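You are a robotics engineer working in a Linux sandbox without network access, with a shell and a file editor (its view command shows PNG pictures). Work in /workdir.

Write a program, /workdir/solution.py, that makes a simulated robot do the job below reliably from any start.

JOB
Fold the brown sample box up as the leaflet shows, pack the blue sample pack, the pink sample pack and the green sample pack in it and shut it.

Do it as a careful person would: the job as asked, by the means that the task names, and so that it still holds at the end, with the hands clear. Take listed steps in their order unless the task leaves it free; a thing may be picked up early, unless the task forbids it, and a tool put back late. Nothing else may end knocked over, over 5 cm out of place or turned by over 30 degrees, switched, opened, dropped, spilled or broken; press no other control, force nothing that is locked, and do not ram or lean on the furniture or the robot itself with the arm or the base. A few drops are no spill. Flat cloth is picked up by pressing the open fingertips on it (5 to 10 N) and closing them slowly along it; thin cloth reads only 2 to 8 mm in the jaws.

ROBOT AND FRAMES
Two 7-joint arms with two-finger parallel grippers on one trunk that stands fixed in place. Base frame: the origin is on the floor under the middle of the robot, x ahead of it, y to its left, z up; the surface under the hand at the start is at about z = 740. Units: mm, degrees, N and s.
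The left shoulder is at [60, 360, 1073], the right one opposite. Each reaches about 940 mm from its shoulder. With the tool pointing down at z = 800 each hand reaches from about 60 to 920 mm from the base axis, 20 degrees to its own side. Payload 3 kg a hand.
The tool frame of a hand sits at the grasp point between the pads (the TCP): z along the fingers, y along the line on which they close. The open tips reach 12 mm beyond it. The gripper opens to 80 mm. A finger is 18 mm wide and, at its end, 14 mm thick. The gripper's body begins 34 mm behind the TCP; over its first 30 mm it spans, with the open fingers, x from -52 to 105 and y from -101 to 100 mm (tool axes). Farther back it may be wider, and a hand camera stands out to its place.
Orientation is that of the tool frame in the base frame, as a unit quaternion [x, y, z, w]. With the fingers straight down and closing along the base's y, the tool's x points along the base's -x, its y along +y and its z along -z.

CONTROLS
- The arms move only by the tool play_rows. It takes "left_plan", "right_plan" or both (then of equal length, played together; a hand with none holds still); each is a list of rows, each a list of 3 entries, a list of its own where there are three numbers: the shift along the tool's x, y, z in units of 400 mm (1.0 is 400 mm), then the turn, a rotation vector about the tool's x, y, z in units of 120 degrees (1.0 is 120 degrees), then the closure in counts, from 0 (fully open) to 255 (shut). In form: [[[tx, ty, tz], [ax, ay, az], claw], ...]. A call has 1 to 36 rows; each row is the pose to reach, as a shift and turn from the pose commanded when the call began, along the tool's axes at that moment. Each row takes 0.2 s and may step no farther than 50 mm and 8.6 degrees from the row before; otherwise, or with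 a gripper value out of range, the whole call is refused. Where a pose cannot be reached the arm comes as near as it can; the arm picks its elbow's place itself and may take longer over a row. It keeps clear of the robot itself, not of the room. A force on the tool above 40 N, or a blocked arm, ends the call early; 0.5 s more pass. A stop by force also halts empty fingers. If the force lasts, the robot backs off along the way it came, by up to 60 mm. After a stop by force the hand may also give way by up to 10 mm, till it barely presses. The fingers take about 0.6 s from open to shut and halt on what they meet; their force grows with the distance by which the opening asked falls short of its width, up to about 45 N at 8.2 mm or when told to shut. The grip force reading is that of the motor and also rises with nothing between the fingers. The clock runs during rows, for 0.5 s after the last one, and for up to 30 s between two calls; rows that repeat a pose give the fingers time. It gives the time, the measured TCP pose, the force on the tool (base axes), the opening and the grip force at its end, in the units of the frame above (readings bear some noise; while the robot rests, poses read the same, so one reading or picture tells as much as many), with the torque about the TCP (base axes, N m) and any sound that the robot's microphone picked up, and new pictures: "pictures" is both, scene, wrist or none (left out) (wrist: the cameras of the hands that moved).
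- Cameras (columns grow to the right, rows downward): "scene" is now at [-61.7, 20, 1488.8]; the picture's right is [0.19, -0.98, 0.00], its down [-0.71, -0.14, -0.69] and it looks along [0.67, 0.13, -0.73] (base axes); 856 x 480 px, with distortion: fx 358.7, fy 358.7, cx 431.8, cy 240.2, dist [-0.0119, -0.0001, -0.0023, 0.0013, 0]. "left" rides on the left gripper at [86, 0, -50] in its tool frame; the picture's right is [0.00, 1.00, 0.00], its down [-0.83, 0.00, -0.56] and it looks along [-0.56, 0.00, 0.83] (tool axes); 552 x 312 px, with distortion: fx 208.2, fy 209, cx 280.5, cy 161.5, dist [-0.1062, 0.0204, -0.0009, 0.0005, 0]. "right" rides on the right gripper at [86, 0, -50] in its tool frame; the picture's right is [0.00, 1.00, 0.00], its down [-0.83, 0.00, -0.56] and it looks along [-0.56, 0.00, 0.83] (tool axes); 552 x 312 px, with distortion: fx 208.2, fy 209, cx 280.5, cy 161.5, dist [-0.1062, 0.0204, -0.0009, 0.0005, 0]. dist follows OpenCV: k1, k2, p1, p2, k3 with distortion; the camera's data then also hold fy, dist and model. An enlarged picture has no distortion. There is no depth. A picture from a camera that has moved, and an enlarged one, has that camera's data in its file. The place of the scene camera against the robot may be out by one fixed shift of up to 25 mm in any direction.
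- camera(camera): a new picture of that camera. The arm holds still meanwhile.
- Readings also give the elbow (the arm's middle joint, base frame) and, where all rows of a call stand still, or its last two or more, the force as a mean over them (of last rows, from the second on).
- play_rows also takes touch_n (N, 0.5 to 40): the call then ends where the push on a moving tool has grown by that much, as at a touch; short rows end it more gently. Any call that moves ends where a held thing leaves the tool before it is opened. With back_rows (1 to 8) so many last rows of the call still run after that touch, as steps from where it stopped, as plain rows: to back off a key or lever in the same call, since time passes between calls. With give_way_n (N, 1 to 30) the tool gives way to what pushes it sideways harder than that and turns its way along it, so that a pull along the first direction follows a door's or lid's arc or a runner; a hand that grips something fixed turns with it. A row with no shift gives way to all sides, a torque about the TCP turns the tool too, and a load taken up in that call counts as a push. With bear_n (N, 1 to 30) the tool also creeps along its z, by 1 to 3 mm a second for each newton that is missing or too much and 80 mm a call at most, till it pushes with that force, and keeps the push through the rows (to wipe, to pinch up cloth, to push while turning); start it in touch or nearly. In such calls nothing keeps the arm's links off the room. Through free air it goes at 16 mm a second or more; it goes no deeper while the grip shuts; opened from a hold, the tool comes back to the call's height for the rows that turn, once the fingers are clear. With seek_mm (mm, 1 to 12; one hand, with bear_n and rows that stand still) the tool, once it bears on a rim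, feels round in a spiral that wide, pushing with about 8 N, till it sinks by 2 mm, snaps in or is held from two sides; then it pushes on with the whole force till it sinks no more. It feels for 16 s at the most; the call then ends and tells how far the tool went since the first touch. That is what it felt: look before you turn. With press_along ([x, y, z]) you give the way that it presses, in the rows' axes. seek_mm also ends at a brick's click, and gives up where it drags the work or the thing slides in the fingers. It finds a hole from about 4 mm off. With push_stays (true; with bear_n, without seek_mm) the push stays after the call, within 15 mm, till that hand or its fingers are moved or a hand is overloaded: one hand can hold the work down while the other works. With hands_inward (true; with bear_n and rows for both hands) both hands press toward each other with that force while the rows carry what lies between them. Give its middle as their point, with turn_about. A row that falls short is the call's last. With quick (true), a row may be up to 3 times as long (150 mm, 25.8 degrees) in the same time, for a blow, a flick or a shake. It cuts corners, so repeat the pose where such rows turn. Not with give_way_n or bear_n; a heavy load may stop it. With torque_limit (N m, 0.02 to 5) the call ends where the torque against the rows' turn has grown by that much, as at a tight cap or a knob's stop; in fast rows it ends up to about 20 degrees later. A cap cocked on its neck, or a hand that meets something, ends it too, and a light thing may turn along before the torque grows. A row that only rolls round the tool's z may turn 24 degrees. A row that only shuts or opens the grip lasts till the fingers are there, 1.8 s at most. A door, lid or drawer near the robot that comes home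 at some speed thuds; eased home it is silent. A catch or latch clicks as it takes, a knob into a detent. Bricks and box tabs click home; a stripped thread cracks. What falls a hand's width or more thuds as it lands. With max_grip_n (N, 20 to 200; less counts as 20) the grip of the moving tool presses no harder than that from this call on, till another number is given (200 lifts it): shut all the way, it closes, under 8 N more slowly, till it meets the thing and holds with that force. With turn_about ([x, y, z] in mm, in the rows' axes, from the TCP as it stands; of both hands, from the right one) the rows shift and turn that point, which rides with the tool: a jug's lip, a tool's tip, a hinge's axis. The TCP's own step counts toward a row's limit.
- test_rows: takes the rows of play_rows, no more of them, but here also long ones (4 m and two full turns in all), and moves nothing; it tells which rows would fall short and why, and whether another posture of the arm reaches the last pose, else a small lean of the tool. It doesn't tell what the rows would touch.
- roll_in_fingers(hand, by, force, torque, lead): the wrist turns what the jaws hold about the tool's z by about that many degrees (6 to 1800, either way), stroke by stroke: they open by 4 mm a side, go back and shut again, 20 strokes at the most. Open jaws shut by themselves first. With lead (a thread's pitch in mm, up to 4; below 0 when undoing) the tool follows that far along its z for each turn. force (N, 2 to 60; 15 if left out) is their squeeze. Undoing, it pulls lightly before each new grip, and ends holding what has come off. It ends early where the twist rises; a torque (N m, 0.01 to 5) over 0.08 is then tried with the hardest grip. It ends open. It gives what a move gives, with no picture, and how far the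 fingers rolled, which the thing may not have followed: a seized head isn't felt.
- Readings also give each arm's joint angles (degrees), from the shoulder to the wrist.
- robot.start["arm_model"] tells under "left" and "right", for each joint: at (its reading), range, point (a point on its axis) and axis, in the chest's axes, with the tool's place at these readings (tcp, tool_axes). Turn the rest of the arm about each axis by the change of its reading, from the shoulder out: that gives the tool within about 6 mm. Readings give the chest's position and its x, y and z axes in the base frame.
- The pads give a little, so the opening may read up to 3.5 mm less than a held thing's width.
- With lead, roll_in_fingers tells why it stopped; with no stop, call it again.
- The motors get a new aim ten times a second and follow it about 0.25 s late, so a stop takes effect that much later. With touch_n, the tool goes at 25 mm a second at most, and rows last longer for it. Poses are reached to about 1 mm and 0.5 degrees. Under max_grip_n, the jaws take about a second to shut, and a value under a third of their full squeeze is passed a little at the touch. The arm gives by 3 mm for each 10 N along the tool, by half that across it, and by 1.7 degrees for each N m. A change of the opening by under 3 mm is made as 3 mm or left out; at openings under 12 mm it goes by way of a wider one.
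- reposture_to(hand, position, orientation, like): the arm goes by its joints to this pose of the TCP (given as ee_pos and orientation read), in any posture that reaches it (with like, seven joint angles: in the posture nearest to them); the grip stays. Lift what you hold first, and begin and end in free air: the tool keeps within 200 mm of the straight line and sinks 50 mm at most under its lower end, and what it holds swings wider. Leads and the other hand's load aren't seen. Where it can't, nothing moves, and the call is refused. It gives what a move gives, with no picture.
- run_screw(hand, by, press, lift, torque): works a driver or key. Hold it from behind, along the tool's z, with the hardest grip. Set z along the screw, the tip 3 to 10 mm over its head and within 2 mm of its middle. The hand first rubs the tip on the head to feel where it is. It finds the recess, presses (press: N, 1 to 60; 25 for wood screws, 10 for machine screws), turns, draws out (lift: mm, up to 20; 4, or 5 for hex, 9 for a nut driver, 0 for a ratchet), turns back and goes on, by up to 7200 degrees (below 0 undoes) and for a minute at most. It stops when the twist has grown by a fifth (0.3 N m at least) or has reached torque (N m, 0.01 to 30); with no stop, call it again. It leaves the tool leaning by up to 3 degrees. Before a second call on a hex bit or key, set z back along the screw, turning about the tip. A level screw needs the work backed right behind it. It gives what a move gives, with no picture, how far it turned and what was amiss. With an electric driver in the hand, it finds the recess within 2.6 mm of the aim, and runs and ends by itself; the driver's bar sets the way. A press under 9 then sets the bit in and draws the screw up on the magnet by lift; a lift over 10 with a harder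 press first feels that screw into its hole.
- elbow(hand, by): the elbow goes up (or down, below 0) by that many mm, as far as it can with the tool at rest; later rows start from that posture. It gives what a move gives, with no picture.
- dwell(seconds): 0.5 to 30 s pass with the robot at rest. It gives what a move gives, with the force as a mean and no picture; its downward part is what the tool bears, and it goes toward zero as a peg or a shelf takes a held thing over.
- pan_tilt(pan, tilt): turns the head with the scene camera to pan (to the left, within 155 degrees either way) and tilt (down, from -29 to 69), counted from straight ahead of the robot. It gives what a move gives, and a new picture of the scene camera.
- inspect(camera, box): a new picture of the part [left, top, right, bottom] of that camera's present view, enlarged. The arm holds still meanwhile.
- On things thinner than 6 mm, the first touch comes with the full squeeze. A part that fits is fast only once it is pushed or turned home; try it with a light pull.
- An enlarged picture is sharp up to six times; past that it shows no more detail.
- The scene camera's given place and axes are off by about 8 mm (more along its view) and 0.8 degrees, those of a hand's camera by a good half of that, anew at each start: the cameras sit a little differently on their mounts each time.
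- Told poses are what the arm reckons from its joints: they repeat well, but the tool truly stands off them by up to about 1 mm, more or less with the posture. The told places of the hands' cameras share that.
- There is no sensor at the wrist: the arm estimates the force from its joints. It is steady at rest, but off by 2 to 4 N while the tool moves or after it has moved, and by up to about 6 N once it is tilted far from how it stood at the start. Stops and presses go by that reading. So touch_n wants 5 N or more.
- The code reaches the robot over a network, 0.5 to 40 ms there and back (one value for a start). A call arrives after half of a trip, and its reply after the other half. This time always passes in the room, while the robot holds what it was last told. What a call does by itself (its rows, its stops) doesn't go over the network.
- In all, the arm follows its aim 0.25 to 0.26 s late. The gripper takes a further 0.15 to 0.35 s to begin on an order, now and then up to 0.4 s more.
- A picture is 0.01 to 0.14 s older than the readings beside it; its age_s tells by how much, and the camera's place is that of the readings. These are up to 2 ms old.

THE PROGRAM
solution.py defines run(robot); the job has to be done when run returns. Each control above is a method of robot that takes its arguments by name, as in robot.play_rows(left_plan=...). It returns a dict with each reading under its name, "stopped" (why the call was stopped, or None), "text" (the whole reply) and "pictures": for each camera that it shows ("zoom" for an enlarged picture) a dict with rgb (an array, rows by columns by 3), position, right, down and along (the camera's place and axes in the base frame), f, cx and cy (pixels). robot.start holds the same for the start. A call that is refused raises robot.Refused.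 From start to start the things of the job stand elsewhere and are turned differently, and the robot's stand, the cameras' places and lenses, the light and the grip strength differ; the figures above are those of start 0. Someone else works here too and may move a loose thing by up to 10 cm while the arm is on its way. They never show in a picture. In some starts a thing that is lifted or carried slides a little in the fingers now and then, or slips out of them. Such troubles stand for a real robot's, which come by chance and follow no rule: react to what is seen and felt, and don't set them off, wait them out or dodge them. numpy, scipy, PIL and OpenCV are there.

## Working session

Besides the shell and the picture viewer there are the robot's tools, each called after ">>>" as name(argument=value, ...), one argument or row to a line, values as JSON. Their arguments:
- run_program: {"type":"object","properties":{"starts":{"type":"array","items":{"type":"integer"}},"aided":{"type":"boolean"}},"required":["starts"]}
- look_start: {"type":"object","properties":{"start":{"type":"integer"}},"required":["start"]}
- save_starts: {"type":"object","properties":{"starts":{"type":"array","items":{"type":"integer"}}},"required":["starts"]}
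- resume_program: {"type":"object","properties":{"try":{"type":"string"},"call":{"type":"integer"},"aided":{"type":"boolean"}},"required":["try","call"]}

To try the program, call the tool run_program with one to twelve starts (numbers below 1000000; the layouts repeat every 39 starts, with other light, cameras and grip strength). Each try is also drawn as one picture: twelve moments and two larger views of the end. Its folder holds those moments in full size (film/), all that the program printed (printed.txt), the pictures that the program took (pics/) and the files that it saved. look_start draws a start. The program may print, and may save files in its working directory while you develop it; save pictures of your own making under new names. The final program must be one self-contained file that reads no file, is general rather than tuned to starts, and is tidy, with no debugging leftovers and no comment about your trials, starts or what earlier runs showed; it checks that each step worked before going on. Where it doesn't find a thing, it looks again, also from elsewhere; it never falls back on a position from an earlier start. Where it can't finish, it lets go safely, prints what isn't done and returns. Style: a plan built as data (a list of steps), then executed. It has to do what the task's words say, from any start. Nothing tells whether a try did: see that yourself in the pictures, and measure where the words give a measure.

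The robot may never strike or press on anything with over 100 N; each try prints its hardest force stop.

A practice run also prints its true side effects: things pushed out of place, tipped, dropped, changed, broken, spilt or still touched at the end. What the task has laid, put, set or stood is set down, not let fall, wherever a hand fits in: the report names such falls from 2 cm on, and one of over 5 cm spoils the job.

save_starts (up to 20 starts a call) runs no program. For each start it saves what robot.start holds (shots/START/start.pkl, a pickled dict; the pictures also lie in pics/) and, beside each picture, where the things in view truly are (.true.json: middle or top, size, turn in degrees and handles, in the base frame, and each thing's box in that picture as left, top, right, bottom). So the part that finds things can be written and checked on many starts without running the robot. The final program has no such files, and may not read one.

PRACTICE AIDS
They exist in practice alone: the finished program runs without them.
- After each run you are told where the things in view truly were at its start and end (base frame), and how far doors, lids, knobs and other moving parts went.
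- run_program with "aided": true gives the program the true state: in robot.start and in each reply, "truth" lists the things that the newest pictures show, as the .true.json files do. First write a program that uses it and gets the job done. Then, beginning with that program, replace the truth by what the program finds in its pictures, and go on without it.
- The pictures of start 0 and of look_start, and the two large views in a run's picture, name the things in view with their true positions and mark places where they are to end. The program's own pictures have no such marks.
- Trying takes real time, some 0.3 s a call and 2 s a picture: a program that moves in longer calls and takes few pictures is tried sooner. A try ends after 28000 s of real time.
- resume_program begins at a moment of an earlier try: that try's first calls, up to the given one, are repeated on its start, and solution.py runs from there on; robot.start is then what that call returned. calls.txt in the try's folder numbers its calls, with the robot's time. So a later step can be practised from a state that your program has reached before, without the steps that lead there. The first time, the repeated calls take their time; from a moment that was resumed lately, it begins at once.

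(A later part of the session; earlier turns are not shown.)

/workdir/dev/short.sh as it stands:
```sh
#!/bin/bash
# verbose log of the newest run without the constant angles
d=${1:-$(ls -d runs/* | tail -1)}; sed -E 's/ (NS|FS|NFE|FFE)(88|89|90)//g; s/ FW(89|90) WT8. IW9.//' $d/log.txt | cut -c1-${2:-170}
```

```bash
cd /workdir && dev/short.sh | sed -E 's/ (NBE|FBE)[0-9]+//g' | grep -v "^      [0-9]* R\|w4[34].[0-9] g0 \(R\|box.*FW[45]\)" | sed -n '2,60p'
```

```text
4 t262 roll the inner wall over 
      10 L[-45.5 -64.5 56.2] f[-0.3 -0.8 7.1] w44.4 g1 box(575,-46,177) NS87 FS87 NFE98 FFE101 FW91 WT76 IW16
   TROUBLE cut
19 t291 roll the inner wall over #2 <- box(574,-45,178) NS79 FS79 NFE79 FFE80 FW48 WT36 IW3 err(1.1,0.2,0.5) WT+4
      25 L[-45.2 -63.7 51.9] f[-0.6 -1.8 4.6] w44.1 g0 box(576,-46,177) NFE94 FFE98 FW91 WT78 IW23
   TROUBLE cut
      26 L[-44.8 -78.0 107.4] f[1.2 -1.1 -0.8] w44.1 g1 box(576,-46,178) NS87 FS79 NFE85 FFE80 FW56 WT41 IW8
34 t319 roll the inner wall over #3 <- box(576,-48,178) NS79 FS79 NFE79 FFE80 FW50 WT39 IW8 err(1.2,0.8,-0.2) IW-5
      40 L[-45.5 -64.1 48.4] f[1.5 -1.5 5.2] w41.6 g0 box(577,-48,177) NFE92 FFE93 FW90 WT84 IW26
   TROUBLE cut
      41 L[-44.2 -75.5 105.4] f[-0.1 -0.4 0.1] w41.6 g0 box(577,-48,178) NS87 FS79 NFE86 FFE80 FW55 WT44 IW10
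      44 L[127.9 -541.7 190.0] f[0.2 -0.9 0.1] w41.3 g0 box(577,-49,178) NS79 FS79 NFE79 FFE80 FW51 WT43 IW10
49 t350 roll the inner wall over #4 <- box(577,-49,178) NS79 FS79 NFE79 FFE80 FW51 WT43 IW10 err(1.4,0.4,-0.2) WT+6 IW-8
      55 L[-45.8 -73.6 38.6] f[-1.5 2.6 12.2] w16.1 g19 box(579,-50,177) FW89 WT85 IW79
      56 L[-45.8 -74.1 38.8] f[-0.6 3.6 14.3] w14.3 g37 box(579,-50,177) FW90 WT80 IW86
      57 L[-45.8 -74.1 38.8] f[-0.5 3.5 14.4] w14.3 g37 box(579,-50,177) NFE91 FW90 WT79 IW87
      58 L[-45.3 -73.6 40.3] f[1.7 1.3 2.7] w20.3 g2 box(579,-49,178) FW88 WT71 IW85
      59 L[-46.7 -75.7 39.9] f[0.7 -4.3 3.0] w11.5 g19 box(579,-50,177) FW90 WT72 IW101
      60 L[-46.7 -75.9 40.0] f[-0.9 -4.5 2.8] w10.1 g37 box(579,-50,177) FW90 WT70 IW106
      61 L[-45.1 -73.8 39.2] f[0.9 0.3 1.6] w20.6 g1 box(579,-49,177) NS87 FW88 WT65 IW91
      62 L[-46.7 -76.2 39.5] f[-1.2 -4.5 0.9] w9.8 g9 box(579,-50,177) FW90 WT69 IW109
      63 L[-47.2 -76.9 24.1] f[-0.2 0.4 16.2] w10.1 g10 box(579,-49,177) FW90 WT69 IW109
      64 L[-47.0 -77.6 18.6] f[0.0 -0.5 13.0] w9.4 g7 box(579,-49,177) FW90 WT72 IW108
      65 L[-47.3 -77.5 18.1] f[3.7 -2.7 21.7] w9.4 g7 box(579,-49,177) FW90 WT77 IW103
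   ! 66 heard: click, click
      66 L[-47.3 -77.5 17.8] f[4.9 -3.3 25.4] w9.4 g8 box(579,-49,177) FW90 WT80 IW100
      67 L[-47.4 -76.1 16.9] f[4.1 -2.2 29.1] w16.4 g0 box(579,-49,177) NFE91
      68 L[-45.3 -78.3 18.7] f[0.2 -1.7 1.1] w16.4 g0 box(578,-49,178,t1)
      69 L[-45.3 -78.3 19.0] f[-0.6 -1.3 0.8] w39.5 g0 box(578,-49,178,t1)
      70 L[-45.3 -78.7 83.4] f[-0.1 -0.3 1.2] w39.5 g0 box(578,-48,178,t2)
      73 L[129.7 -543.9 185.7] f[0.3 -0.7 0.5] w39.5 g0 R[90.2 455.0 190.3] f[-0.9 0.1 -1.1] w29.7 g0 box(578,-48,178)
    ok box(578,-48,178)  err(0.6,-0.4,-0.1) WT+8
end 76
```

```bash
cd /workdir && ls && wc -l src/*.py && cat mk && cat fin && cat S && cat mr
```

```text
L
P
S
__pycache__
arm.py
dev
dump.py
feas.py
fin
geo.py
m.png
mk
mont.py
mr
mx
pics
prof.py
rect.py
runs
shots
solution.py
src
src_v1
src_v2
src_v3
src_v4
src_v5
start0
stats.py
t_a.py
  304 src/a_base.py
  532 src/b_eyes.py
   55 src/b_truth.py
  840 src/c_job.py
  124 src/z_debug.py
 1855 total
#!/bin/bash
# usage: ./mk eyesfile 'python settings'
cd /workdir; cat src/a_base.py src/$1.py src/c_job.py src/z_debug.py > solution.py
echo "SAVE=True; VERBOSE=(); FROM=[None]; UNTIL=None; SEED={}; RESUME=None" >> solution.py; echo "$2" >> solution.py; python3 -m py_compile solution.py
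#!/bin/bash
# clean build
cd /workdir; d=${1:-src}; cat $d/a_base.py $d/b_eyes.py $d/c_job.py > solution.py; python3 -m py_compile solution.py && wc -l solution.py
#!/usr/bin/env python3
# brief summary of runs: ./S 070
import sys,glob,re
for d in sorted(glob.glob(f'/workdir/runs/{sys.argv[1]}*')):
    L=[l.rstrip() for l in open(d+'/log.txt') if not l.startswith('      ')]
    print('==',d.split('/')[-1],L[0][:150] if L else '')
    step=''
    for i,l in enumerate(L[1:]):
        if re.match(r'\d+ t\d+',l):
            step=l
            if '#' in l: print('  ',re.sub(r' (NS|FS|NFE|FFE)(89|90)','',l)[:190])
        elif 'TROUBLE' in l: print('  ',step[:45],l.strip()[:110])
        elif 'FAILED' in l or 'Error' in l: print('  ',step[:45],l.strip()[:190])
    ok=[l for l in L if l.startswith('    ok')]
    print('   last:',step[:40],re.sub(r' (NS|FS|NFE|FFE|NBE|FBE)(88|89|90)','',ok[-1])[6:200] if ok else '',L[-1][:100] if L else '')
#!/usr/bin/env python3
# ./mr 070_start57 386 'shut the lid' [settings] : builds solution.py for a resume at that call (real vision)
import sys,subprocess
exec(open('/workdir/dev/off.py').read())
run,n,step=sys.argv[1],int(sys.argv[2]),sys.argv[3]
R=load(run); cams,b,_=calib(R); d=[d for d in R if d['n']<=n][-1]; h=[l for l in open(f'runs/{run}/log.txt') if l.startswith('edge')][0].split(); b=tbox(d)
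S=dict(cams={k:(c.error.round(3).tolist(),c.tint.round(4).tolist()) for k,c in cams.items()},edge=float(h[1]),left=float(h[3]),station=(float(h[5]),float(h[6])),box=(b.x,b.y,b.yaw),angles=tang(d),packs={c:(tpack(d,c).x,tpack(d,c).y,tpack(d,c).yaw) for c in COLOURS})
subprocess.run(['./mk','b_eyes',f"VERBOSE=('',); RESUME={S!r}; FROM=[{step!r}]\n"+(sys.argv[4] if len(sys.argv)>4 else '')]); print('state of call',d['n'])
```

```bash
cd /workdir && cat src/a_base.py
```

```text
"""Folds a flat mailer box up, packs three sample packs in it and shuts it.

Lengths are in mm and angles in degrees.  The box frame has its origin on the table under the
middle of the box's floor, y toward the lid and z up.  The box is worked on with the lid to the
robot's right, so that its +x side is the near one.
"""
from collections import namedtuple
from contextlib import suppress
from functools import partial
from itertools import chain

import cv2
import numpy as np
from scipy.optimize import least_squares
from scipy.spatial.transform import Rotation

TABLE = 740.0                 # height of the table top
CARD = 2.7                    # thickness of the card
PACK = (104.0, 40.0, 18.0)
COLOURS = ('blue', 'pink', 'green')

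# The blank, as distances from the middle of the floor or between creases.
SIDE_X, END_Y, EAR_Y, WING_X = 91.5, 81.6, 78.2, 87.0
WALL, WALL_TOP, INNER_WALL, LID, FLAP, WING = 48.1, 6.8, 47.2, 153.0, 39.4, 39.5

# The hands.
HANDS = ('left', 'right')
TIP, FINGER, HALF_PAD = 11.7, 14.0, 9.0   # tip beyond the TCP, its thickness and half its width
SHOULDER = {'left': (60.0, 360.0), 'right': (60.0, -360.0)}
REST_JOINTS = [-115.6, 49.4, 96.0, 144.3, -59.5, 61.2, -67.3]   # elbow out, clear of the view


class Trouble(Exception):
    """A step could not go on as planned."""


# ---------------------------------------------------------------------------------- geometry

def vec(*values):
    return np.array(values, float)


def unit(v):
    return np.asarray(v, float) / np.linalg.norm(v)


def heading(angle):
    return vec(np.cos(np.radians(angle)), np.sin(np.radians(angle)))


def wrap(angle, period=360):
    return (angle + period / 2) % period - period / 2


def turn(axis, angle):
    return Rotation.from_rotvec(unit(axis) * np.radians(angle)).as_matrix()


def angle_between(a, b):
    return np.degrees(Rotation.from_matrix(a.T @ b).magnitude())


def axes(z, x):
    """The orientation with this z axis and its x axis as near to x as can be."""
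    z = unit(z)
    x = unit(x - z * np.dot(x, z))
    return np.column_stack([x, np.cross(z, x), z])


def sweep(first, last, step):
    """Evenly spaced values from first to last, at most step apart."""
    return np.linspace(first, last, int(np.ceil(abs(last - first) / step)) + 1)


def clearance(a, b):
    """The distance, seen from above, between the hulls of two sets of points; below 0 where they overlap."""
    return ((b[:, :2] @ BEARINGS).min(0) - (a[:, :2] @ BEARINGS).max(0)).max()


BEARINGS = heading(np.arange(0, 360, 0.5))
UP = vec(0, 0, 1)
DOWNWARD = axes(-UP, vec(-1, 0, 0))


class Pose(namedtuple('Pose', 'p R gap')):
    """Place and orientation of a TCP, and the opening of its jaws."""

    def moved(self, shift):
        return self._replace(p=self.p + shift)

    def raised(self, height):
        return self.moved(UP * height)

    def opened(self, gap):
        return self._replace(gap=gap)


class Frame:
    """A place on the table and a turn about the vertical."""

    def __init__(self, x, y, yaw):
        self.x, self.y, self.yaw = x, y, yaw
        self.origin, self.R = vec(x, y, TABLE), turn(UP, yaw)

    def to_base(self, points):
        return self.origin + np.asarray(points, float) @ self.R.T

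    def to_local(self, points):
        return (np.asarray(points, float) - self.origin) @ self.R

    def tool(self, tip, z, x, gap=0):
        """The pose with the middle of the fingertips at tip; all given in this frame."""
        return Pose(self.to_base(tip - unit(z) * TIP), self.R @ axes(z, x), gap)

    def toward(self, other, share):
        return Frame(*(vec(self.x, self.y) * (1 - share) + vec(other.x, other.y) * share),
                     self.yaw + wrap(other.yaw - self.yaw) * share)

    def near(self, other, distance, angle):
        return (np.linalg.norm(self.origin - other.origin) < distance
                and abs(wrap(self.yaw - other.yaw)) < angle)


# -------------------------------------------------------------------------------------- arms

def other(hand):
    return 'right' if hand == 'left' else 'left'


def rest_pose(hand, gap):
    side = 1 if hand == 'left' else -1
    return Pose(vec(470, 500 * side, 930), turn(UP, -90 * side) @ DOWNWARD, gap)


def yaw_and_tilt(R, hand):
    """Splits an orientation into a turn within this wrist's range and a tilt vector."""
    axis = np.cross(-UP, R[:, 2])
    size = np.linalg.norm(axis)
    tilt = axis * np.arctan2(size, -R[2, 2]) / max(size, 1e-9)
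    x = Rotation.from_rotvec(-tilt).apply(R[:, 0])
    middle = -60 if hand == 'left' else 60
    return middle + wrap(np.degrees(np.arctan2(-x[1], -x[0])) - middle), tilt


def between(a, b, share):
    rotvec = Rotation.from_matrix(a.R.T @ b.R).as_rotvec()
    return Pose(a.p + (b.p - a.p) * share, a.R @ Rotation.from_rotvec(rotvec * share).as_matrix(), b.gap)


def row(start, pose):
    rotvec = Rotation.from_matrix(start.R.T @ pose.R).as_rotvec()
    return [(start.R.T @ (pose.p - start.p) / 400).tolist(), (np.degrees(rotvec) / 120).tolist(),
            int(round(255 * (1 - np.clip(pose.gap, 0, 80) / 80)))]


class Arms:
    """Moves the hands through poses given in the base frame."""

    def __init__(self, robot):
        self.robot, self.readings, self.clicks = robot, dict(robot.start), 0
        self.aim = {hand: self.measured(hand) for hand in HANDS}
        self.aim_is_exact = dict.fromkeys(HANDS, False)
        self.holder = 'right'     # the hand that steadies the work

    def call(self, control, **arguments):
        try:
            reply = getattr(self.robot, control)(**arguments)
        except self.robot.Refused as refusal:
            raise Trouble(f'{control} was refused: {refusal}')
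        self.readings.update(reply)
        self.clicks += sum(line.count('click') for line in reply['text'].split('\n') if 'heard' in line)
        return reply

    def measured(self, hand):
        R = Rotation.from_quat(self.readings[hand + '_orientation']).as_matrix()
        return Pose(vec(*self.readings[hand + '_ee_pos']), R, self.width(hand))

    def width(self, hand):
        return self.readings[hand + '_grip_width']

    def force(self, hand):
        return vec(*self.readings[hand + '_wrist_force'])

    def wait(self, seconds):
        self.call('dwell', seconds=seconds)

    def move(self, paths, step=45.0, **options):
        """Runs each hand along its list of poses, in rows of at most step mm."""
        rows, last = [], self.aim
        for poses in zip(*paths.values()):
            goal = dict(zip(paths, poses))
            count = max(max(np.linalg.norm(goal[h].p - last[h].p) / step,
                            angle_between(last[h].R, goal[h].R) / 8, 1) for h in goal)
            shares = np.linspace(0, 1, int(np.ceil(count)) + 1)[1:]
            rows += [{h: between(last[h], goal[h], share) for h in goal} for share in shares]
            last = goal
        while rows:
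            count = 1
            while count < min(36, len(rows)) and all(
                    angle_between(self.aim[h].R, rows[count][h].R) < 115 for h in paths):
                count += 1
            batch, rows = rows[:count], rows[count:]
            plans = {h + '_plan': [row(self.aim[h], r[h]) for r in batch] for h in paths}
            reply = self.call('play_rows', **plans, **options)
            self.aim = {**self.aim, **batch[-1]}
            short = [line for line in reply['text'].split('\n') if 'out of reach' in line]
            if short or 'bear_n' in options:
                self.aim_is_exact.update(dict.fromkeys(paths, False))
            why = reply['stopped'] or (short[0] if short and not all(map(self.arrived, paths)) else None)
            if why:
                for hand in HANDS if 'limit' in why else paths:
                    self.aim[hand] = self.measured(hand).opened(self.aim[hand].gap)
                    self.aim_is_exact[hand] = False
                if 'held thing left' not in why:
                    raise Trouble(why)
                self.move({h: [batch[-1][h]] for h in paths}, step=min(step, 10), **options)

    def given(self, hand):
        """How far the hand stands off its aim."""
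        return self.measured(hand).p - self.aim[hand].p

    def arrived(self, hand):
        return np.linalg.norm(self.given(hand)) < 3 and angle_between(self.measured(hand).R, self.aim[hand].R) < 2

    def go(self, hand, *poses, **options):
        self.move({hand: poses}, **options)

    def grip(self, hand, gap, **options):
        self.go(hand, self.aim[hand].opened(gap), **options)

    def feel(self, hand, goal, force):
        """Goes straight toward goal; tells whether it touched something on the way."""
        start = self.aim[hand]
        try:
            self.go(hand, goal, step=5, touch_n=force)
        except Trouble as trouble:
            if 'as much as was asked' not in str(trouble):
                raise
            way = unit(goal.p - start.p)
            self.aim[hand] = goal._replace(p=start.p + way * (way @ (self.aim[hand].p - start.p)))
            return True
        return False

    def bear(self, hand, force, free):
        """Presses down with this force; free is the force read before the touch."""
        for _ in range(4):
            missing = force - (self.force(hand) - free)[2]
            if abs(missing) < 1.5:
                break
            self.go(hand, self.aim[hand].raised(-np.clip(missing / 2.6, -6, 6)), step=2)

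    def crossing(self, hand, goal, z, count):
        """Poses at the height z on the straight way to goal, turning within the wrist's range."""
        start = self.aim[hand]
        (yaw0, tilt0), (yaw1, tilt1) = yaw_and_tilt(start.R, hand), yaw_and_tilt(goal.R, hand)
        a, b = vec(*start.p[:2], z), vec(*goal.p[:2], z)
        poses = [start._replace(p=a)]
        for k in np.linspace(0, 1, count + 1)[1:]:
            tilt = Rotation.from_rotvec(tilt0 + (tilt1 - tilt0) * k).as_matrix()
            poses.append(Pose(a + (b - a) * k, tilt @ turn(UP, yaw0 + (yaw1 - yaw0) * k) @ DOWNWARD, goal.gap))
        return poses

    def travel(self, goals, height=110):
        """Rises to at least this height over the table, crosses over and comes down at the goals."""
        turns = [abs(yaw_and_tilt(goal.R, h)[0] - yaw_and_tilt(self.aim[h].R, h)[0]) for h, goal in goals.items()]
        count = int(max(turns) // 30) + 1
        self.move({h: self.crossing(h, goal, max(TABLE + height, self.aim[h].p[2], goal.p[2]), count) + [goal]
                   for h, goal in goals.items()})

    def settle(self, hand):
        """Goes to the rest pose by the joints, which also makes the aim exact again."""
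        pose = rest_pose(hand, self.aim[hand].gap)
        self.call('reposture_to', hand=hand, position=pose.p.tolist(), like=REST_JOINTS,
                  orientation=Rotation.from_matrix(pose.R).as_quat().tolist())
        self.aim[hand], self.aim_is_exact[hand] = pose, True

    def away(self, hands):
        return [hand for hand in hands if np.linalg.norm(self.aim[hand].p - rest_pose(hand, 0).p) > 1]

    def park(self, *hands):
        hands = hands or HANDS
        if self.away(hands):
            self.travel({hand: rest_pose(hand, self.aim[hand].gap) for hand in self.away(hands)})
        for hand in hands:
            bent = np.abs(np.subtract(self.readings[hand + '_joint angles'], REST_JOINTS)).max()
            if bent > 8 or not self.aim_is_exact[hand] or not self.arrived(hand):
                self.settle(hand)

    def let_go(self):
        """Sets down what is held, draws the hands back along their fingers (the steadying one last) and parks them."""
        for hand in self.away((other(self.holder), self.holder)):
            with suppress(Trouble):
                if self.width(hand) > 30 and self.aim[hand].gap == 0:
                    self.feel(hand, self.aim[hand].raised(TABLE - self.aim[hand].p[2]), 7)
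                    self.grip(hand, self.width(hand) + 6, max_grip_n=200)
                elif 1.5 < self.width(hand) < 30:
                    self.grip(hand, min(self.width(hand) + 30, 42))
                self.go(hand, self.aim[hand].moved(-self.aim[hand].R[:, 2] * 60), step=15)
        for height in (230, 160):
            for hand in sorted(self.away(HANDS), key=lambda h: -self.aim[h].p[2]):
                with suppress(Trouble):
                    self.travel({hand: rest_pose(hand, self.aim[hand].gap)}, height)
        for hand in HANDS:
            self.settle(hand)
```

```bash
cd /workdir && sed -n 1,430p src/c_job.py
```

```text
# ------------------------------------------------------------------------- poses at the box

def pressing(box, spot, camera, lean=(0, 0), angle=0, height=CARD):
    """Shut fingers standing on the card at spot, the hand leaning toward lean by angle."""
    c, s = heading(angle)
    R = axes(-UP * c - vec(*lean, 0) * s, vec(*camera, 0))
    corners = np.array([R @ vec(a * HALF_PAD, b * FINGER, TIP) for a in (-1, 1) for b in (-1, 1)])
    lowest = corners[corners[:, 2] < corners[:, 2].min() + 0.5].mean(0)
    return Pose(box.to_base(vec(*spot, height) - lowest), box.R @ R, 0)


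def across(box, point, lean, gap, camera, x=0):
    """Jaws that close in the box's y-z plane, their tips round point (y, z), leaning to the lid's end."""
    c, s = heading(lean)
    return box.tool(vec(x, *point), vec(0, -s, -c), vec(camera, 0, 0), gap)


def poking(box, point, lean, camera, corner):
    """Shut fingers with one long edge of their tips (corner: 1 front, -1 back) at point (y, z)."""
    c, s = heading(lean)
    front = vec(0, -c, s)
    return box.tool(vec(0, *point) - front * corner * HALF_PAD, vec(0, -s, -c), front * camera)


def on_lid(wall, lid, along, out=CARD / 2):
    """(y, z) on the lid's outer face, for these angles of the back wall and the lid."""
    return (vec(END_Y, CARD / 2) + WALL * heading(wall) + along * heading(wall + lid)
            + out * heading(wall + lid - 90))


def on_flap(lid, flap, along, out=CARD / 2):
    return on_lid(90, lid, LID, 0) + along * heading(90 + lid + flap) + out * heading(lid + flap)


def on_inner_wall(wall, roll, along):
    """(y, z) on the inner wall's outer face, its two upper creases being bent by roll each."""
    reach = (WALL * heading(wall) + WALL_TOP * heading(wall + roll) + along * heading(wall + 2 * roll)
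             + CARD / 2 * heading(wall + 2 * roll - 90))
    return vec(-END_Y - reach[0], CARD / 2 + reach[1])


# A panel that is swung up by the lifter while the other hand holds the card down at spot, leaning
# away by slant.  The lifter cants toward side so that one corner of its tips leads, and leans
# outward as the panel rises (lean: angles of the panel, leans at them).
Crease = namedtuple('Crease', 'lifter hinge outward length side cant lean spot away slant')
NEAR_LEAN, FAR_LEAN = ((40, 90), (0, 20)), ((70, 130), (0, 12))
LEFTWARD, RIGHTWARD = (0, -1), (0, 1)
CREASES = {
    'near wing': Crease('left', (WING_X, 210), (1, 0), WING, LEFTWARD, 12, NEAR_LEAN, (-45, 272), RIGHTWARD, 16),
    'far wing': Crease('right', (-WING_X, 252), (-1, 0), WING, RIGHTWARD, 12, FAR_LEAN, (40, 210), LEFTWARD, 16),
    'flap': Crease('right', (0, END_Y + WALL + LID), (0, 1), FLAP, (1, 0), 10, ((40, 90), (0, 15)),
                   (0, 180), LEFTWARD, 12),
    'front wall': Crease('left', (0, -END_Y), (0, -1), WALL + WALL_TOP + INNER_WALL, (1, 0), 12, NEAR_LEAN,
                         (0, 35), RIGHTWARD, 0),
}


def facing_side(box):
    return 1 if box.R[0, 0] < 0 else -1


def side_crease(box, side):
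    """How a side wall is raised where the blank lies, with each hand keeping to its own side."""
    facing, outward = side == facing_side(box), box.R[:, 0] * side
    lifter = 'left' if outward[1] > (-0.05 if facing else 0.05) else 'right'
    left = np.sign(box.R[1, 1])
    own = left if lifter == 'left' else -left
    shift = left * np.clip(reach('left', box.origin) - 700, 0, 35)
    spot = (-35 * side, shift - 20 * own)
    slant = np.clip((reach(other(lifter), box.to_base((*spot, 0))) - 735) / 2.8, 16, 30)
    return Crease(lifter, (side * SIDE_X, shift + 20 * own), (side, 0), WALL, (0, own), 12,
                  NEAR_LEAN if facing else FAR_LEAN, spot, (0, -own), slant)


def holding(box, crease, wall=0):
    """A spot on the lid rises with the angle of the back wall."""
    camera = np.negative(crease.outward) if crease.slant else (-1, 0)
    rise = (crease.spot[1] - END_Y) * (heading(wall) - heading(0))
    return pressing(box, crease.spot, camera, crease.away, crease.slant).moved(box.R @ vec(0, *rise))


def within_reach(hand, pose):
    """Goes by the wrist, which stands about 205 mm behind the TCP."""
    return reach(hand, pose.p - pose.R[:, 2] * 205) < 770


class Swing:
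    """Poses of a fingertip's corner in the plane in which a panel swings about its crease."""

    def __init__(self, box, crease):
        self.box, self.crease = box, crease
        self.hinge, self.out = vec(*crease.hinge, CARD / 2), vec(*crease.outward, 0)

    def at(self, point, lean=0):
        R = axes(-UP, self.out)
        side = np.sign(R[:, 1] @ vec(*self.crease.side, 0))
        R = turn(np.cross(UP, self.out), lean) @ R @ turn(UP, side * 20) @ turn((1, 0, 0), side * self.crease.cant)
        corner = self.hinge + self.out * point[0] + UP * point[1]
        return Pose(self.box.to_base(corner - R @ vec(-HALF_PAD, side * FINGER, TIP)), self.box.R @ R, 0)

    def under(self, angle, short=0):
        """The point of the panel's outer face that lies short of its free edge by so much."""
        return (self.crease.length - short) * heading(angle) + CARD / 2 * heading(angle - 90)

    def pressed(self, arms):
        """How far the panel holds the lifter back from its aim; a mm is about 2.5 N."""
        return arms.given(self.crease.lifter) @ self.box.R @ self.out

    def pushing(self, angle, bite):
        lean, depth = np.interp(angle, *self.crease.lean), 13
        if angle > 90 - lean:
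            return self.at(self.under(angle, depth) + bite * heading(angle + 90), lean)
        point = self.under(angle) - vec(bite, 0) - depth * heading(90 - lean)
        return self.at((point[0], max(point[1], 1.5)), lean)


# ---------------------------------------------------------------------------------- the job

class Job:
    def __init__(self, robot):
        self.arms = Arms(robot)
        self.eyes = Eyes(self.arms)
        self.station = self.berth = None       # where the box is folded, and where it is packed
        self.trouble = ''                      # what went wrong in the last attempt

    # ---- common moves

    def approach(self, goals, height=110):
        """Brings the hands to the box and makes sure that it still is where it was seen."""
        self.arms.travel(goals, height)
        if not self.eyes.box_in_place():
            raise Trouble('the box has been moved')

    def hold_down(self, hand, pose, force):
        free, self.arms.holder = self.arms.force(hand), hand
        self.arms.go(hand, pose.raised(-force / 3), step=4)
        self.arms.bear(hand, force, free)

    # ---- making room

    def choose_station(self):
        """Within easy reach, with room for the hands behind the box and for the packs to its left."""
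        edge, y, (xs, ys) = self.eyes.edge, min(-40, self.eyes.left - 345), self.eyes.obstacles.T
        behind = xs[(ys > y - 330) & (ys < y + 80)].min(initial=MAP_X.max())
        self.station = Frame(np.clip(min(570, behind - 255), edge + 80, edge + 190), y, 180)
        self.berth = Frame(max(self.station.x, edge + 115), y, 180)

    def blank_route(self):
        """Places of the blank on its way; one that lies the wrong way round swings over the front edge."""
        box, route = self.eyes.box, []
        if abs(wrap(box.yaw - 180)) > 75:
            yaws = sweep(wrap(box.yaw), 180, 90)
            route = [Frame(self.eyes.edge + 125, min(box.y, -200), yaw) for yaw in yaws]
        return route + [self.station]

    def work_zone(self):
        outline = [(s * x, y, 0) for s in (-1, 1) for x, y in ((140, -137), (90, -184), (140, 265), (80, 322))]
        stops = [self.eyes.box] + self.blank_route()
        points = [a.toward(b, k).to_base(outline) for a, b in zip(stops, stops[1:]) for k in np.linspace(0, 1, 6)]
        points.append(self.station.to_base([(40, -205, 0), (-40, -205, 0), (155, -145, 0), (-155, -145, 0)]))
        return np.concatenate(points)

    def packs_in_the_way(self, margin=8):
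        zone = self.work_zone()
        return [c for c, pack in self.eyes.packs.items() if clearance(footprint(pack), zone) < margin]

    def free_spot(self, colour):
        """The nearest place for this pack outside the work zone where all packs can still be gripped."""
        def cost(spot):
            return np.linalg.norm(spot.origin - eyes.packs[colour].origin) + 80 * (spot.yaw == 0)

        eyes, zone = self.eyes, self.work_zone()
        others = [pack for c, pack in eyes.packs.items() if c != colour]
        spots = [Pack(x, y, yaw) for yaw in (0, 90) for x in np.arange(eyes.edge + 45, eyes.edge + 350, 15)
                 for y in np.arange(self.station.y + 170, eyes.left - 40, 12)]
        for spot in sorted(spots, key=cost):
            if (in_upright_reach(spot.origin, 25) and clearance(footprint(spot), zone) > 14
                    and all(clearance(a(spot), b(pack)) > 6 for pack in others
                            for a, b in ((footprint, footprint), (jaws_round, footprint), (footprint, jaws_round)))):
                return spot
        raise Trouble(f'there is no free place for the {colour} pack')

    def lay_aside(self, colour):
        spot = self.free_spot(colour)
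        self.pick(colour)
        self.put(colour, spot)

    def clear_packs(self):
        self.lay_aside(min(self.packs_in_the_way(), key=lambda c: reach('left', self.eyes.packs[c].origin)))

    def first_side_in_reach(self):
        box = self.eyes.box
        crease = side_crease(box, facing_side(box))
        return ('out of reach' not in self.trouble
                and within_reach(other(crease.lifter), holding(box, crease))
                and within_reach(crease.lifter, Swing(box, crease).at((crease.length, 0)))
                and within_reach(crease.lifter, Swing(box, crease).pushing(142, 2)))

    def drag_blank(self):
        """Shut fingers press lightly on the flat blank and take it along, though not all the way."""
        arms, box = self.arms, self.eyes.box
        way = vec(max(self.station.x, self.eyes.edge + 150), self.station.y, TABLE) - box.origin
        way *= min(105 / np.linalg.norm(way), 1.5)
        start = pressing(Frame(*(box.origin - way / 4)[:2], 0), (0, 0), RIGHT_OF_ROBOT)
        self.approach({'right': start.raised(8)})
        self.hold_down('right', start, 5)
        arms.go('right', arms.aim['right'].moved(way), step=3, bear_n=5)
        arms.go('right', start.moved(way).raised(25), step=8)

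    def slide_box(self, route):
        """Takes the box by a raised side wall and slides it along the route."""
        def pinch(place, gap):
            wall = vec(side * heading(angle)[0], 0, heading(angle)[1])
            return place.tool(vec(side * SIDE_X, 0, CARD / 2) + wall * 26, -wall, vec(0, camera, 0), gap)

        arms, place = self.arms, self.eyes.box
        side = max((1, -1), key=lambda s: self.eyes.angles[panel(s, 'side')] + 10 * s)
        angle, camera = self.eyes.angles[panel(side, 'side')], 0
        for goal in route:
            best = np.sign(place.toward(goal, 0.5).R[:2, 1] @ RIGHT_OF_ROBOT)
            if best != camera:
                if camera:
                    arms.grip('right', 30)
                    arms.go('right', arms.aim['right'].raised(40))
                come = arms.travel if camera else self.approach
                camera = best
                come({'right': pinch(place, 30).raised(40)}, 80)
                arms.go('right', pinch(place, 30), step=15)
                arms.grip('right', 0)
            arms.go('right', *[pinch(place.toward(goal, s), 0).raised(1) for s in np.linspace(0, 1, 15)[1:]], step=15)
            place = goal
        arms.grip('right', 30)
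        arms.go('right', arms.aim['right'].raised(50))

    # ---- folding

    def holder_arc(self, crease):
        """The way on which the holder lays the raised lid on the table; the tray tips up meanwhile."""
        return [holding(self.eyes.box, crease, wall).raised(6) for wall in sweep(54, 0, 6)]

    def close_in(self, crease, pose):
        """Brings the holder just over its spot, and the lifter to pose."""
        holder = self.arms.holder = other(crease.lifter)
        if crease.spot[1] > END_Y:
            arc = self.holder_arc(crease)
            self.approach({holder: arc[0]})
            self.arms.go(holder, *arc, step=15)
            self.arms.travel({crease.lifter: pose})
        else:
            self.approach({holder: holding(self.eyes.box, crease).raised(6), crease.lifter: pose})

    def raise_edge(self, swing, top):
        """Holds the card down, presses a fingertip's corner against the panel's cut edge and lifts it."""
        def felt_level(point, height):
            """How much higher than thought a surface lies that the fingertip has come to rest on."""
            return arms.measured(lifter).p[2] - swing.at((point, height - CARD / 2)).p[2]

        arms, crease = self.arms, swing.crease
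        lifter, holder, hold, start = crease.lifter, other(crease.lifter), holding(swing.box, crease), crease.length + 6
        overhang = self.eyes.edge - swing.box.to_base(swing.hinge + swing.out * crease.length)[0]
        self.close_in(crease, swing.at((start, 4)))
        free = arms.force(holder)
        if abs(overhang) < 18:
            # By the table's edge the fingertip has to pass just over the table: it feels the card's height.
            spot = crease.length - 34
            arms.go(lifter, *[swing.at(point) for point in ((start, 18), (spot, 18), (spot, 4))], step=20)
            arms.go(lifter, swing.at((spot, -0.5)), step=3)
            swing.hinge[2] += felt_level(spot, CARD)
            arms.go(lifter, *[swing.at(point) for point in ((spot, 18), (start, 18), (start, 4))], step=20)
        low = -CARD / 2 + (-1.5 if overhang >= 18 else 0.5 if overhang > -18 else -2)
        arms.move({holder: [hold.raised(-7)], lifter: [swing.at((start, low))]}, step=3)
        arms.bear(holder, 23, free)
        if overhang <= -18:
            # On the table it slides along just touching.
            swing.hinge[2] += felt_level(start, 0)
            arms.go(lifter, *[swing.at((start - way, -CARD / 2 - 0.7)) for way in (0, 2, 4, 6)])
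            low = -CARD / 2 - 0.7 - np.clip(felt_level(start, 0) - 0.3, 0, 1.5)
        for bite in range(4, 15, 2):
            arms.go(lifter, swing.at((crease.length - bite, low)), step=2)
            if swing.pressed(arms) > 3.6:
                break
        if swing.pressed(arms) < 2:
            raise Trouble('the fingertip has missed the edge')
        swing.hinge += swing.out * (swing.pressed(arms) + 0.7 - bite)
        # Until the crease has given way, a harder press would let the fingertip ride over the edge.
        arms.go(lifter, *[swing.at(swing.under(a, np.interp(a, (18, 33), (4.8, 7))) + vec(0, low + CARD / 2 + min(a / 3, 2)))
                          for a in sweep(3, top, 3)])

    def crease(self, name, top, dwell=4):
        """Bends a panel over to the angle top, from where it springs back part of the way."""
        arms, box, angle = self.arms, self.eyes.box, self.eyes.angles[name]
        crease = CREASES.get(name) or side_crease(box, 1 if name == 'near side' else -1)
        lifter, holder, swing, hold = crease.lifter, other(crease.lifter), Swing(box, crease), holding(box, crease)
        first = max(15, angle - 12)
        if angle < 18:
            self.raise_edge(swing, 60)
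            if swing.pressed(arms) < 1.2:
                raise Trouble('the fingertip has slipped off the edge')
            height = swing.under(first)[1]
            arms.go(lifter, swing.at(swing.under(45) + vec(10, 4)), swing.at((crease.length + 8, height)),
                    swing.at((crease.length + 5, 1.5)), step=10)
        else:
            self.close_in(crease, swing.pushing(first, -6))
            self.hold_down(holder, hold, 22)
        arms.go(lifter, *[swing.pushing(a, np.interp(a, (60, 120), (6, 2))) for a in sweep(first, top, 5)])
        arms.wait(dwell)
        back = [swing.pushing(a, 0) for a in np.linspace(top, top * 0.5, 6)]
        arms.go(lifter, *back, back[-1].raised(50))
        if crease.spot[1] > END_Y:
            arms.go(lifter, arms.aim[lifter].moved(box.R @ vec(*np.negative(crease.away), 1) * 80))
            arms.park(lifter)
            arms.go(holder, *self.holder_arc(crease)[::-1], step=15)
        else:
            arms.go(holder, hold.raised(70))

    def fold_ears(self, end, enough):
        """Pinches each ear of the front (end -1) or back (1) and rolls it in about its crease."""
        def pinch(side, angle, gap, up=0):
            c, s = heading(self.eyes.angles[panel(side, 'side')] + 3)
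            wall, inward = vec(side * c, 0, s), vec(-side * s, 0, c)
            ear = vec(0, end, 0) * heading(angle)[0] + inward * heading(angle)[1]
            return box.tool(vec(side * SIDE_X, end * EAR_Y, CARD / 2) + wall * (26 + up) + ear * 30, -wall, ear, gap)

        arms, box, hand = self.arms, self.eyes.box, 'left' if end < 0 else 'right'
        hold = pressing(box, (0, 190 if end < 0 else -160), (0, -end), (0, -end), 10)
        ears = {side: self.eyes.angles[panel(side, 'front ear' if end < 0 else 'back ear')] for side in (-1, 1)}
        for k, side in enumerate(side for side in ears if ears[side] < enough):
            start = ears[side]
            if k == 0:
                self.approach({other(hand): hold.raised(6), hand: pinch(side, start, 30, 35)})
                self.hold_down(other(hand), hold, 20)
                arms.go(hand, pinch(side, start, 30), step=15)
            else:
                arms.travel({hand: pinch(side, start, 30)}, 90)
            arms.grip(hand, 0)
            arms.go(hand, *[pinch(side, a, 0) for a in sweep(start, 150, 7.9)[1:]])
            arms.wait(4)
            arms.go(hand, *[pinch(side, a, 0) for a in sweep(150, 90, 7.9)[1:]])
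            arms.go(hand, *[pinch(side, 90, 20)] * 3, pinch(side, 90, 20, 50))
        arms.go(other(hand), hold.raised(70))

    def press_back_ears(self, enough):
        """Pushes the back ears further in, so that they stay clear of the back wall."""
        def push(side, angle, off=0):
            c, s = heading(angle)
            point = (vec(side * SIDE_X, EAR_Y) + 40 * vec(-side * s, c) + (CARD / 2 + off) * vec(side * c, s)
                     + vec(-side * FINGER, HALF_PAD))
            return box.tool(vec(*point, 25), -UP, vec(0, 1, 0))

        arms, box = self.arms, self.eyes.box
        hold = pressing(box, (0, -55), (0, -1), (0, -1), 10)
        ears = {side: self.eyes.angles[panel(side, 'back ear')] for side in (-1, 1)}
        for k, side in enumerate(side for side in ears if ears[side] < enough):
            start = push(side, ears[side], 10)
            if k == 0:
                self.approach({'left': hold.raised(6), 'right': start.raised(35)})
                self.hold_down('left', hold, 20)
            arms.travel({'right': start}, 80)
            arms.go('right', *[push(side, a) for a in sweep(ears[side], 163, 5)])
            arms.go('right', *[push(side, a) for a in sweep(160, 70, 10)])
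        arms.move({'left': [hold.raised(80)], 'right': [arms.aim['right'].raised(60)]})

    def lift_front_wall(self):
        arms, box = self.arms, self.eyes.box
        self.raise_edge(Swing(box, CREASES['front wall']), 66)
        arms.go('left', arms.aim['left'].moved(box.R @ vec(0, -75, 5)), step=15)
        arms.go('right', arms.aim['right'].raised(85))

    def roll_front_wall(self):
        """The leading finger raises the front wall and rolls the inner wall over; the palm seats its tabs."""
        def jaws(point, lean, gap, share=0):
            """Point lies at the leading (share 1) or trailing (-1) pad, or between them."""
            return across(box, point - share * gap / 2 * heading(lean), -lean, gap, 1, x=-45)

        def leading_back(point, lean):
            return jaws(point - FINGER * heading(lean), lean, 44, 1)

        def side_grip(gap, down=0):
            c, s = heading(87)
            wall = vec(c, 0, s)
            return box.tool(vec(SIDE_X, 50, CARD / 2) + wall * (24 - down),
                            -wall * heading(15)[0] - vec(0, heading(15)[1], 0), vec(0, 1, 0), gap)

        arms, box = self.arms, self.eyes.box
        start, rolled = min(self.eyes.angles['front wall'], 60), self.eyes.angles['wall top'] + self.eyes.angles['inner wall']
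        over_the_top = [jaws(on_inner_wall(91, roll, 36), 20, 44, 1) for roll in (38, 43, 47)]
        if rolled < 22:
            path = [leading_back(on_inner_wall(start, 0, INNER_WALL) - vec(14, 12), 0)]
            path += [leading_back(on_inner_wall(a, 0, INNER_WALL) - vec(0, 12), 0) for a in sweep(start, 60, 10)]
            course = [(68, 3, 5), (78, 5, 10), (91, 7, 20)] + [(92, roll, 20) for roll in (12, 17, 22, 27, 33)]
            path += [leading_back(on_inner_wall(wall, roll, 37 + roll / 5), lean) for wall, roll, lean in course]
            path += over_the_top
        elif rolled < 75:
            course = np.linspace((start - 14, rolled / 2, 22), (92, 33, 42), 9)
            path = [leading_back(on_inner_wall(*point), 20) for point in course] + over_the_top
        else:
            outer_face = [vec(-END_Y - 2, 0) + 41 * heading(180 - a) for a in sweep(start - 14, 90, 8)]
            path = [jaws(point, 20, 70, -1) for point in outer_face]
            path += [jaws(outer_face[-1], 20, gap, -1) for gap in (62, 53, 44, 44)]
        path += [jaws(vec(-83.5, z), lean, gap, -1) for z, lean, gap in (
            (35, 17, 44), (33, 13, 44), (31, 10, 41), (28, 7, 37), (26, 5, 33), (24, 2, 29), (23, 0, 25),
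            (22, 0, 21), (21, 0, 17), (21, 0, 13))]
        self.approach({'right': side_grip(30).raised(40), 'left': path[0].raised(50)}, 150)
        arms.move({'right': [side_grip(30)], 'left': path[:1]}, step=15)
        arms.grip('right', 0)
        free, arms.holder = arms.force('left'), 'right'
        arms.go('right', side_grip(0, 3))
        arms.go('left', *path[1:], step=8)
        # Where the tabs scrape on the floor, a firm squeeze lifts them.  After that the jaws only
        # guide the inner wall: squeezed, it could not slide down.
        upright = partial(jaws, vec(-78.3, 20), 0)
        arms.go('left', *[upright(8.5)] * 4)
        for _ in range(4):
            if arms.width('left') < 10.3:
                break
            for gap in (0, 20, 8.5):
                arms.go('left', *[upright(gap)] * 4)
        clicks = arms.clicks
        arms.go('left', jaws(vec(-78.3, 4), 0, 8.5), step=4)
        arms.bear('left', 26, free)
        for _ in range(2):
            if arms.clicks < clicks + 2:
                arms.go('left', *[arms.aim['left']] * 18, bear_n=30)
        arms.go('left', *[arms.aim['left'].opened(16)] * 18, bear_n=30)
        arms.go('left', arms.aim['left'].raised(17), step=3)
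        arms.grip('left', 40)
        arms.go('left', arms.aim['left'].raised(65), step=15)
        arms.grip('right', 30)
        arms.go('right', arms.aim['right'].moved(box.R @ vec(0, 40, 70)))
```

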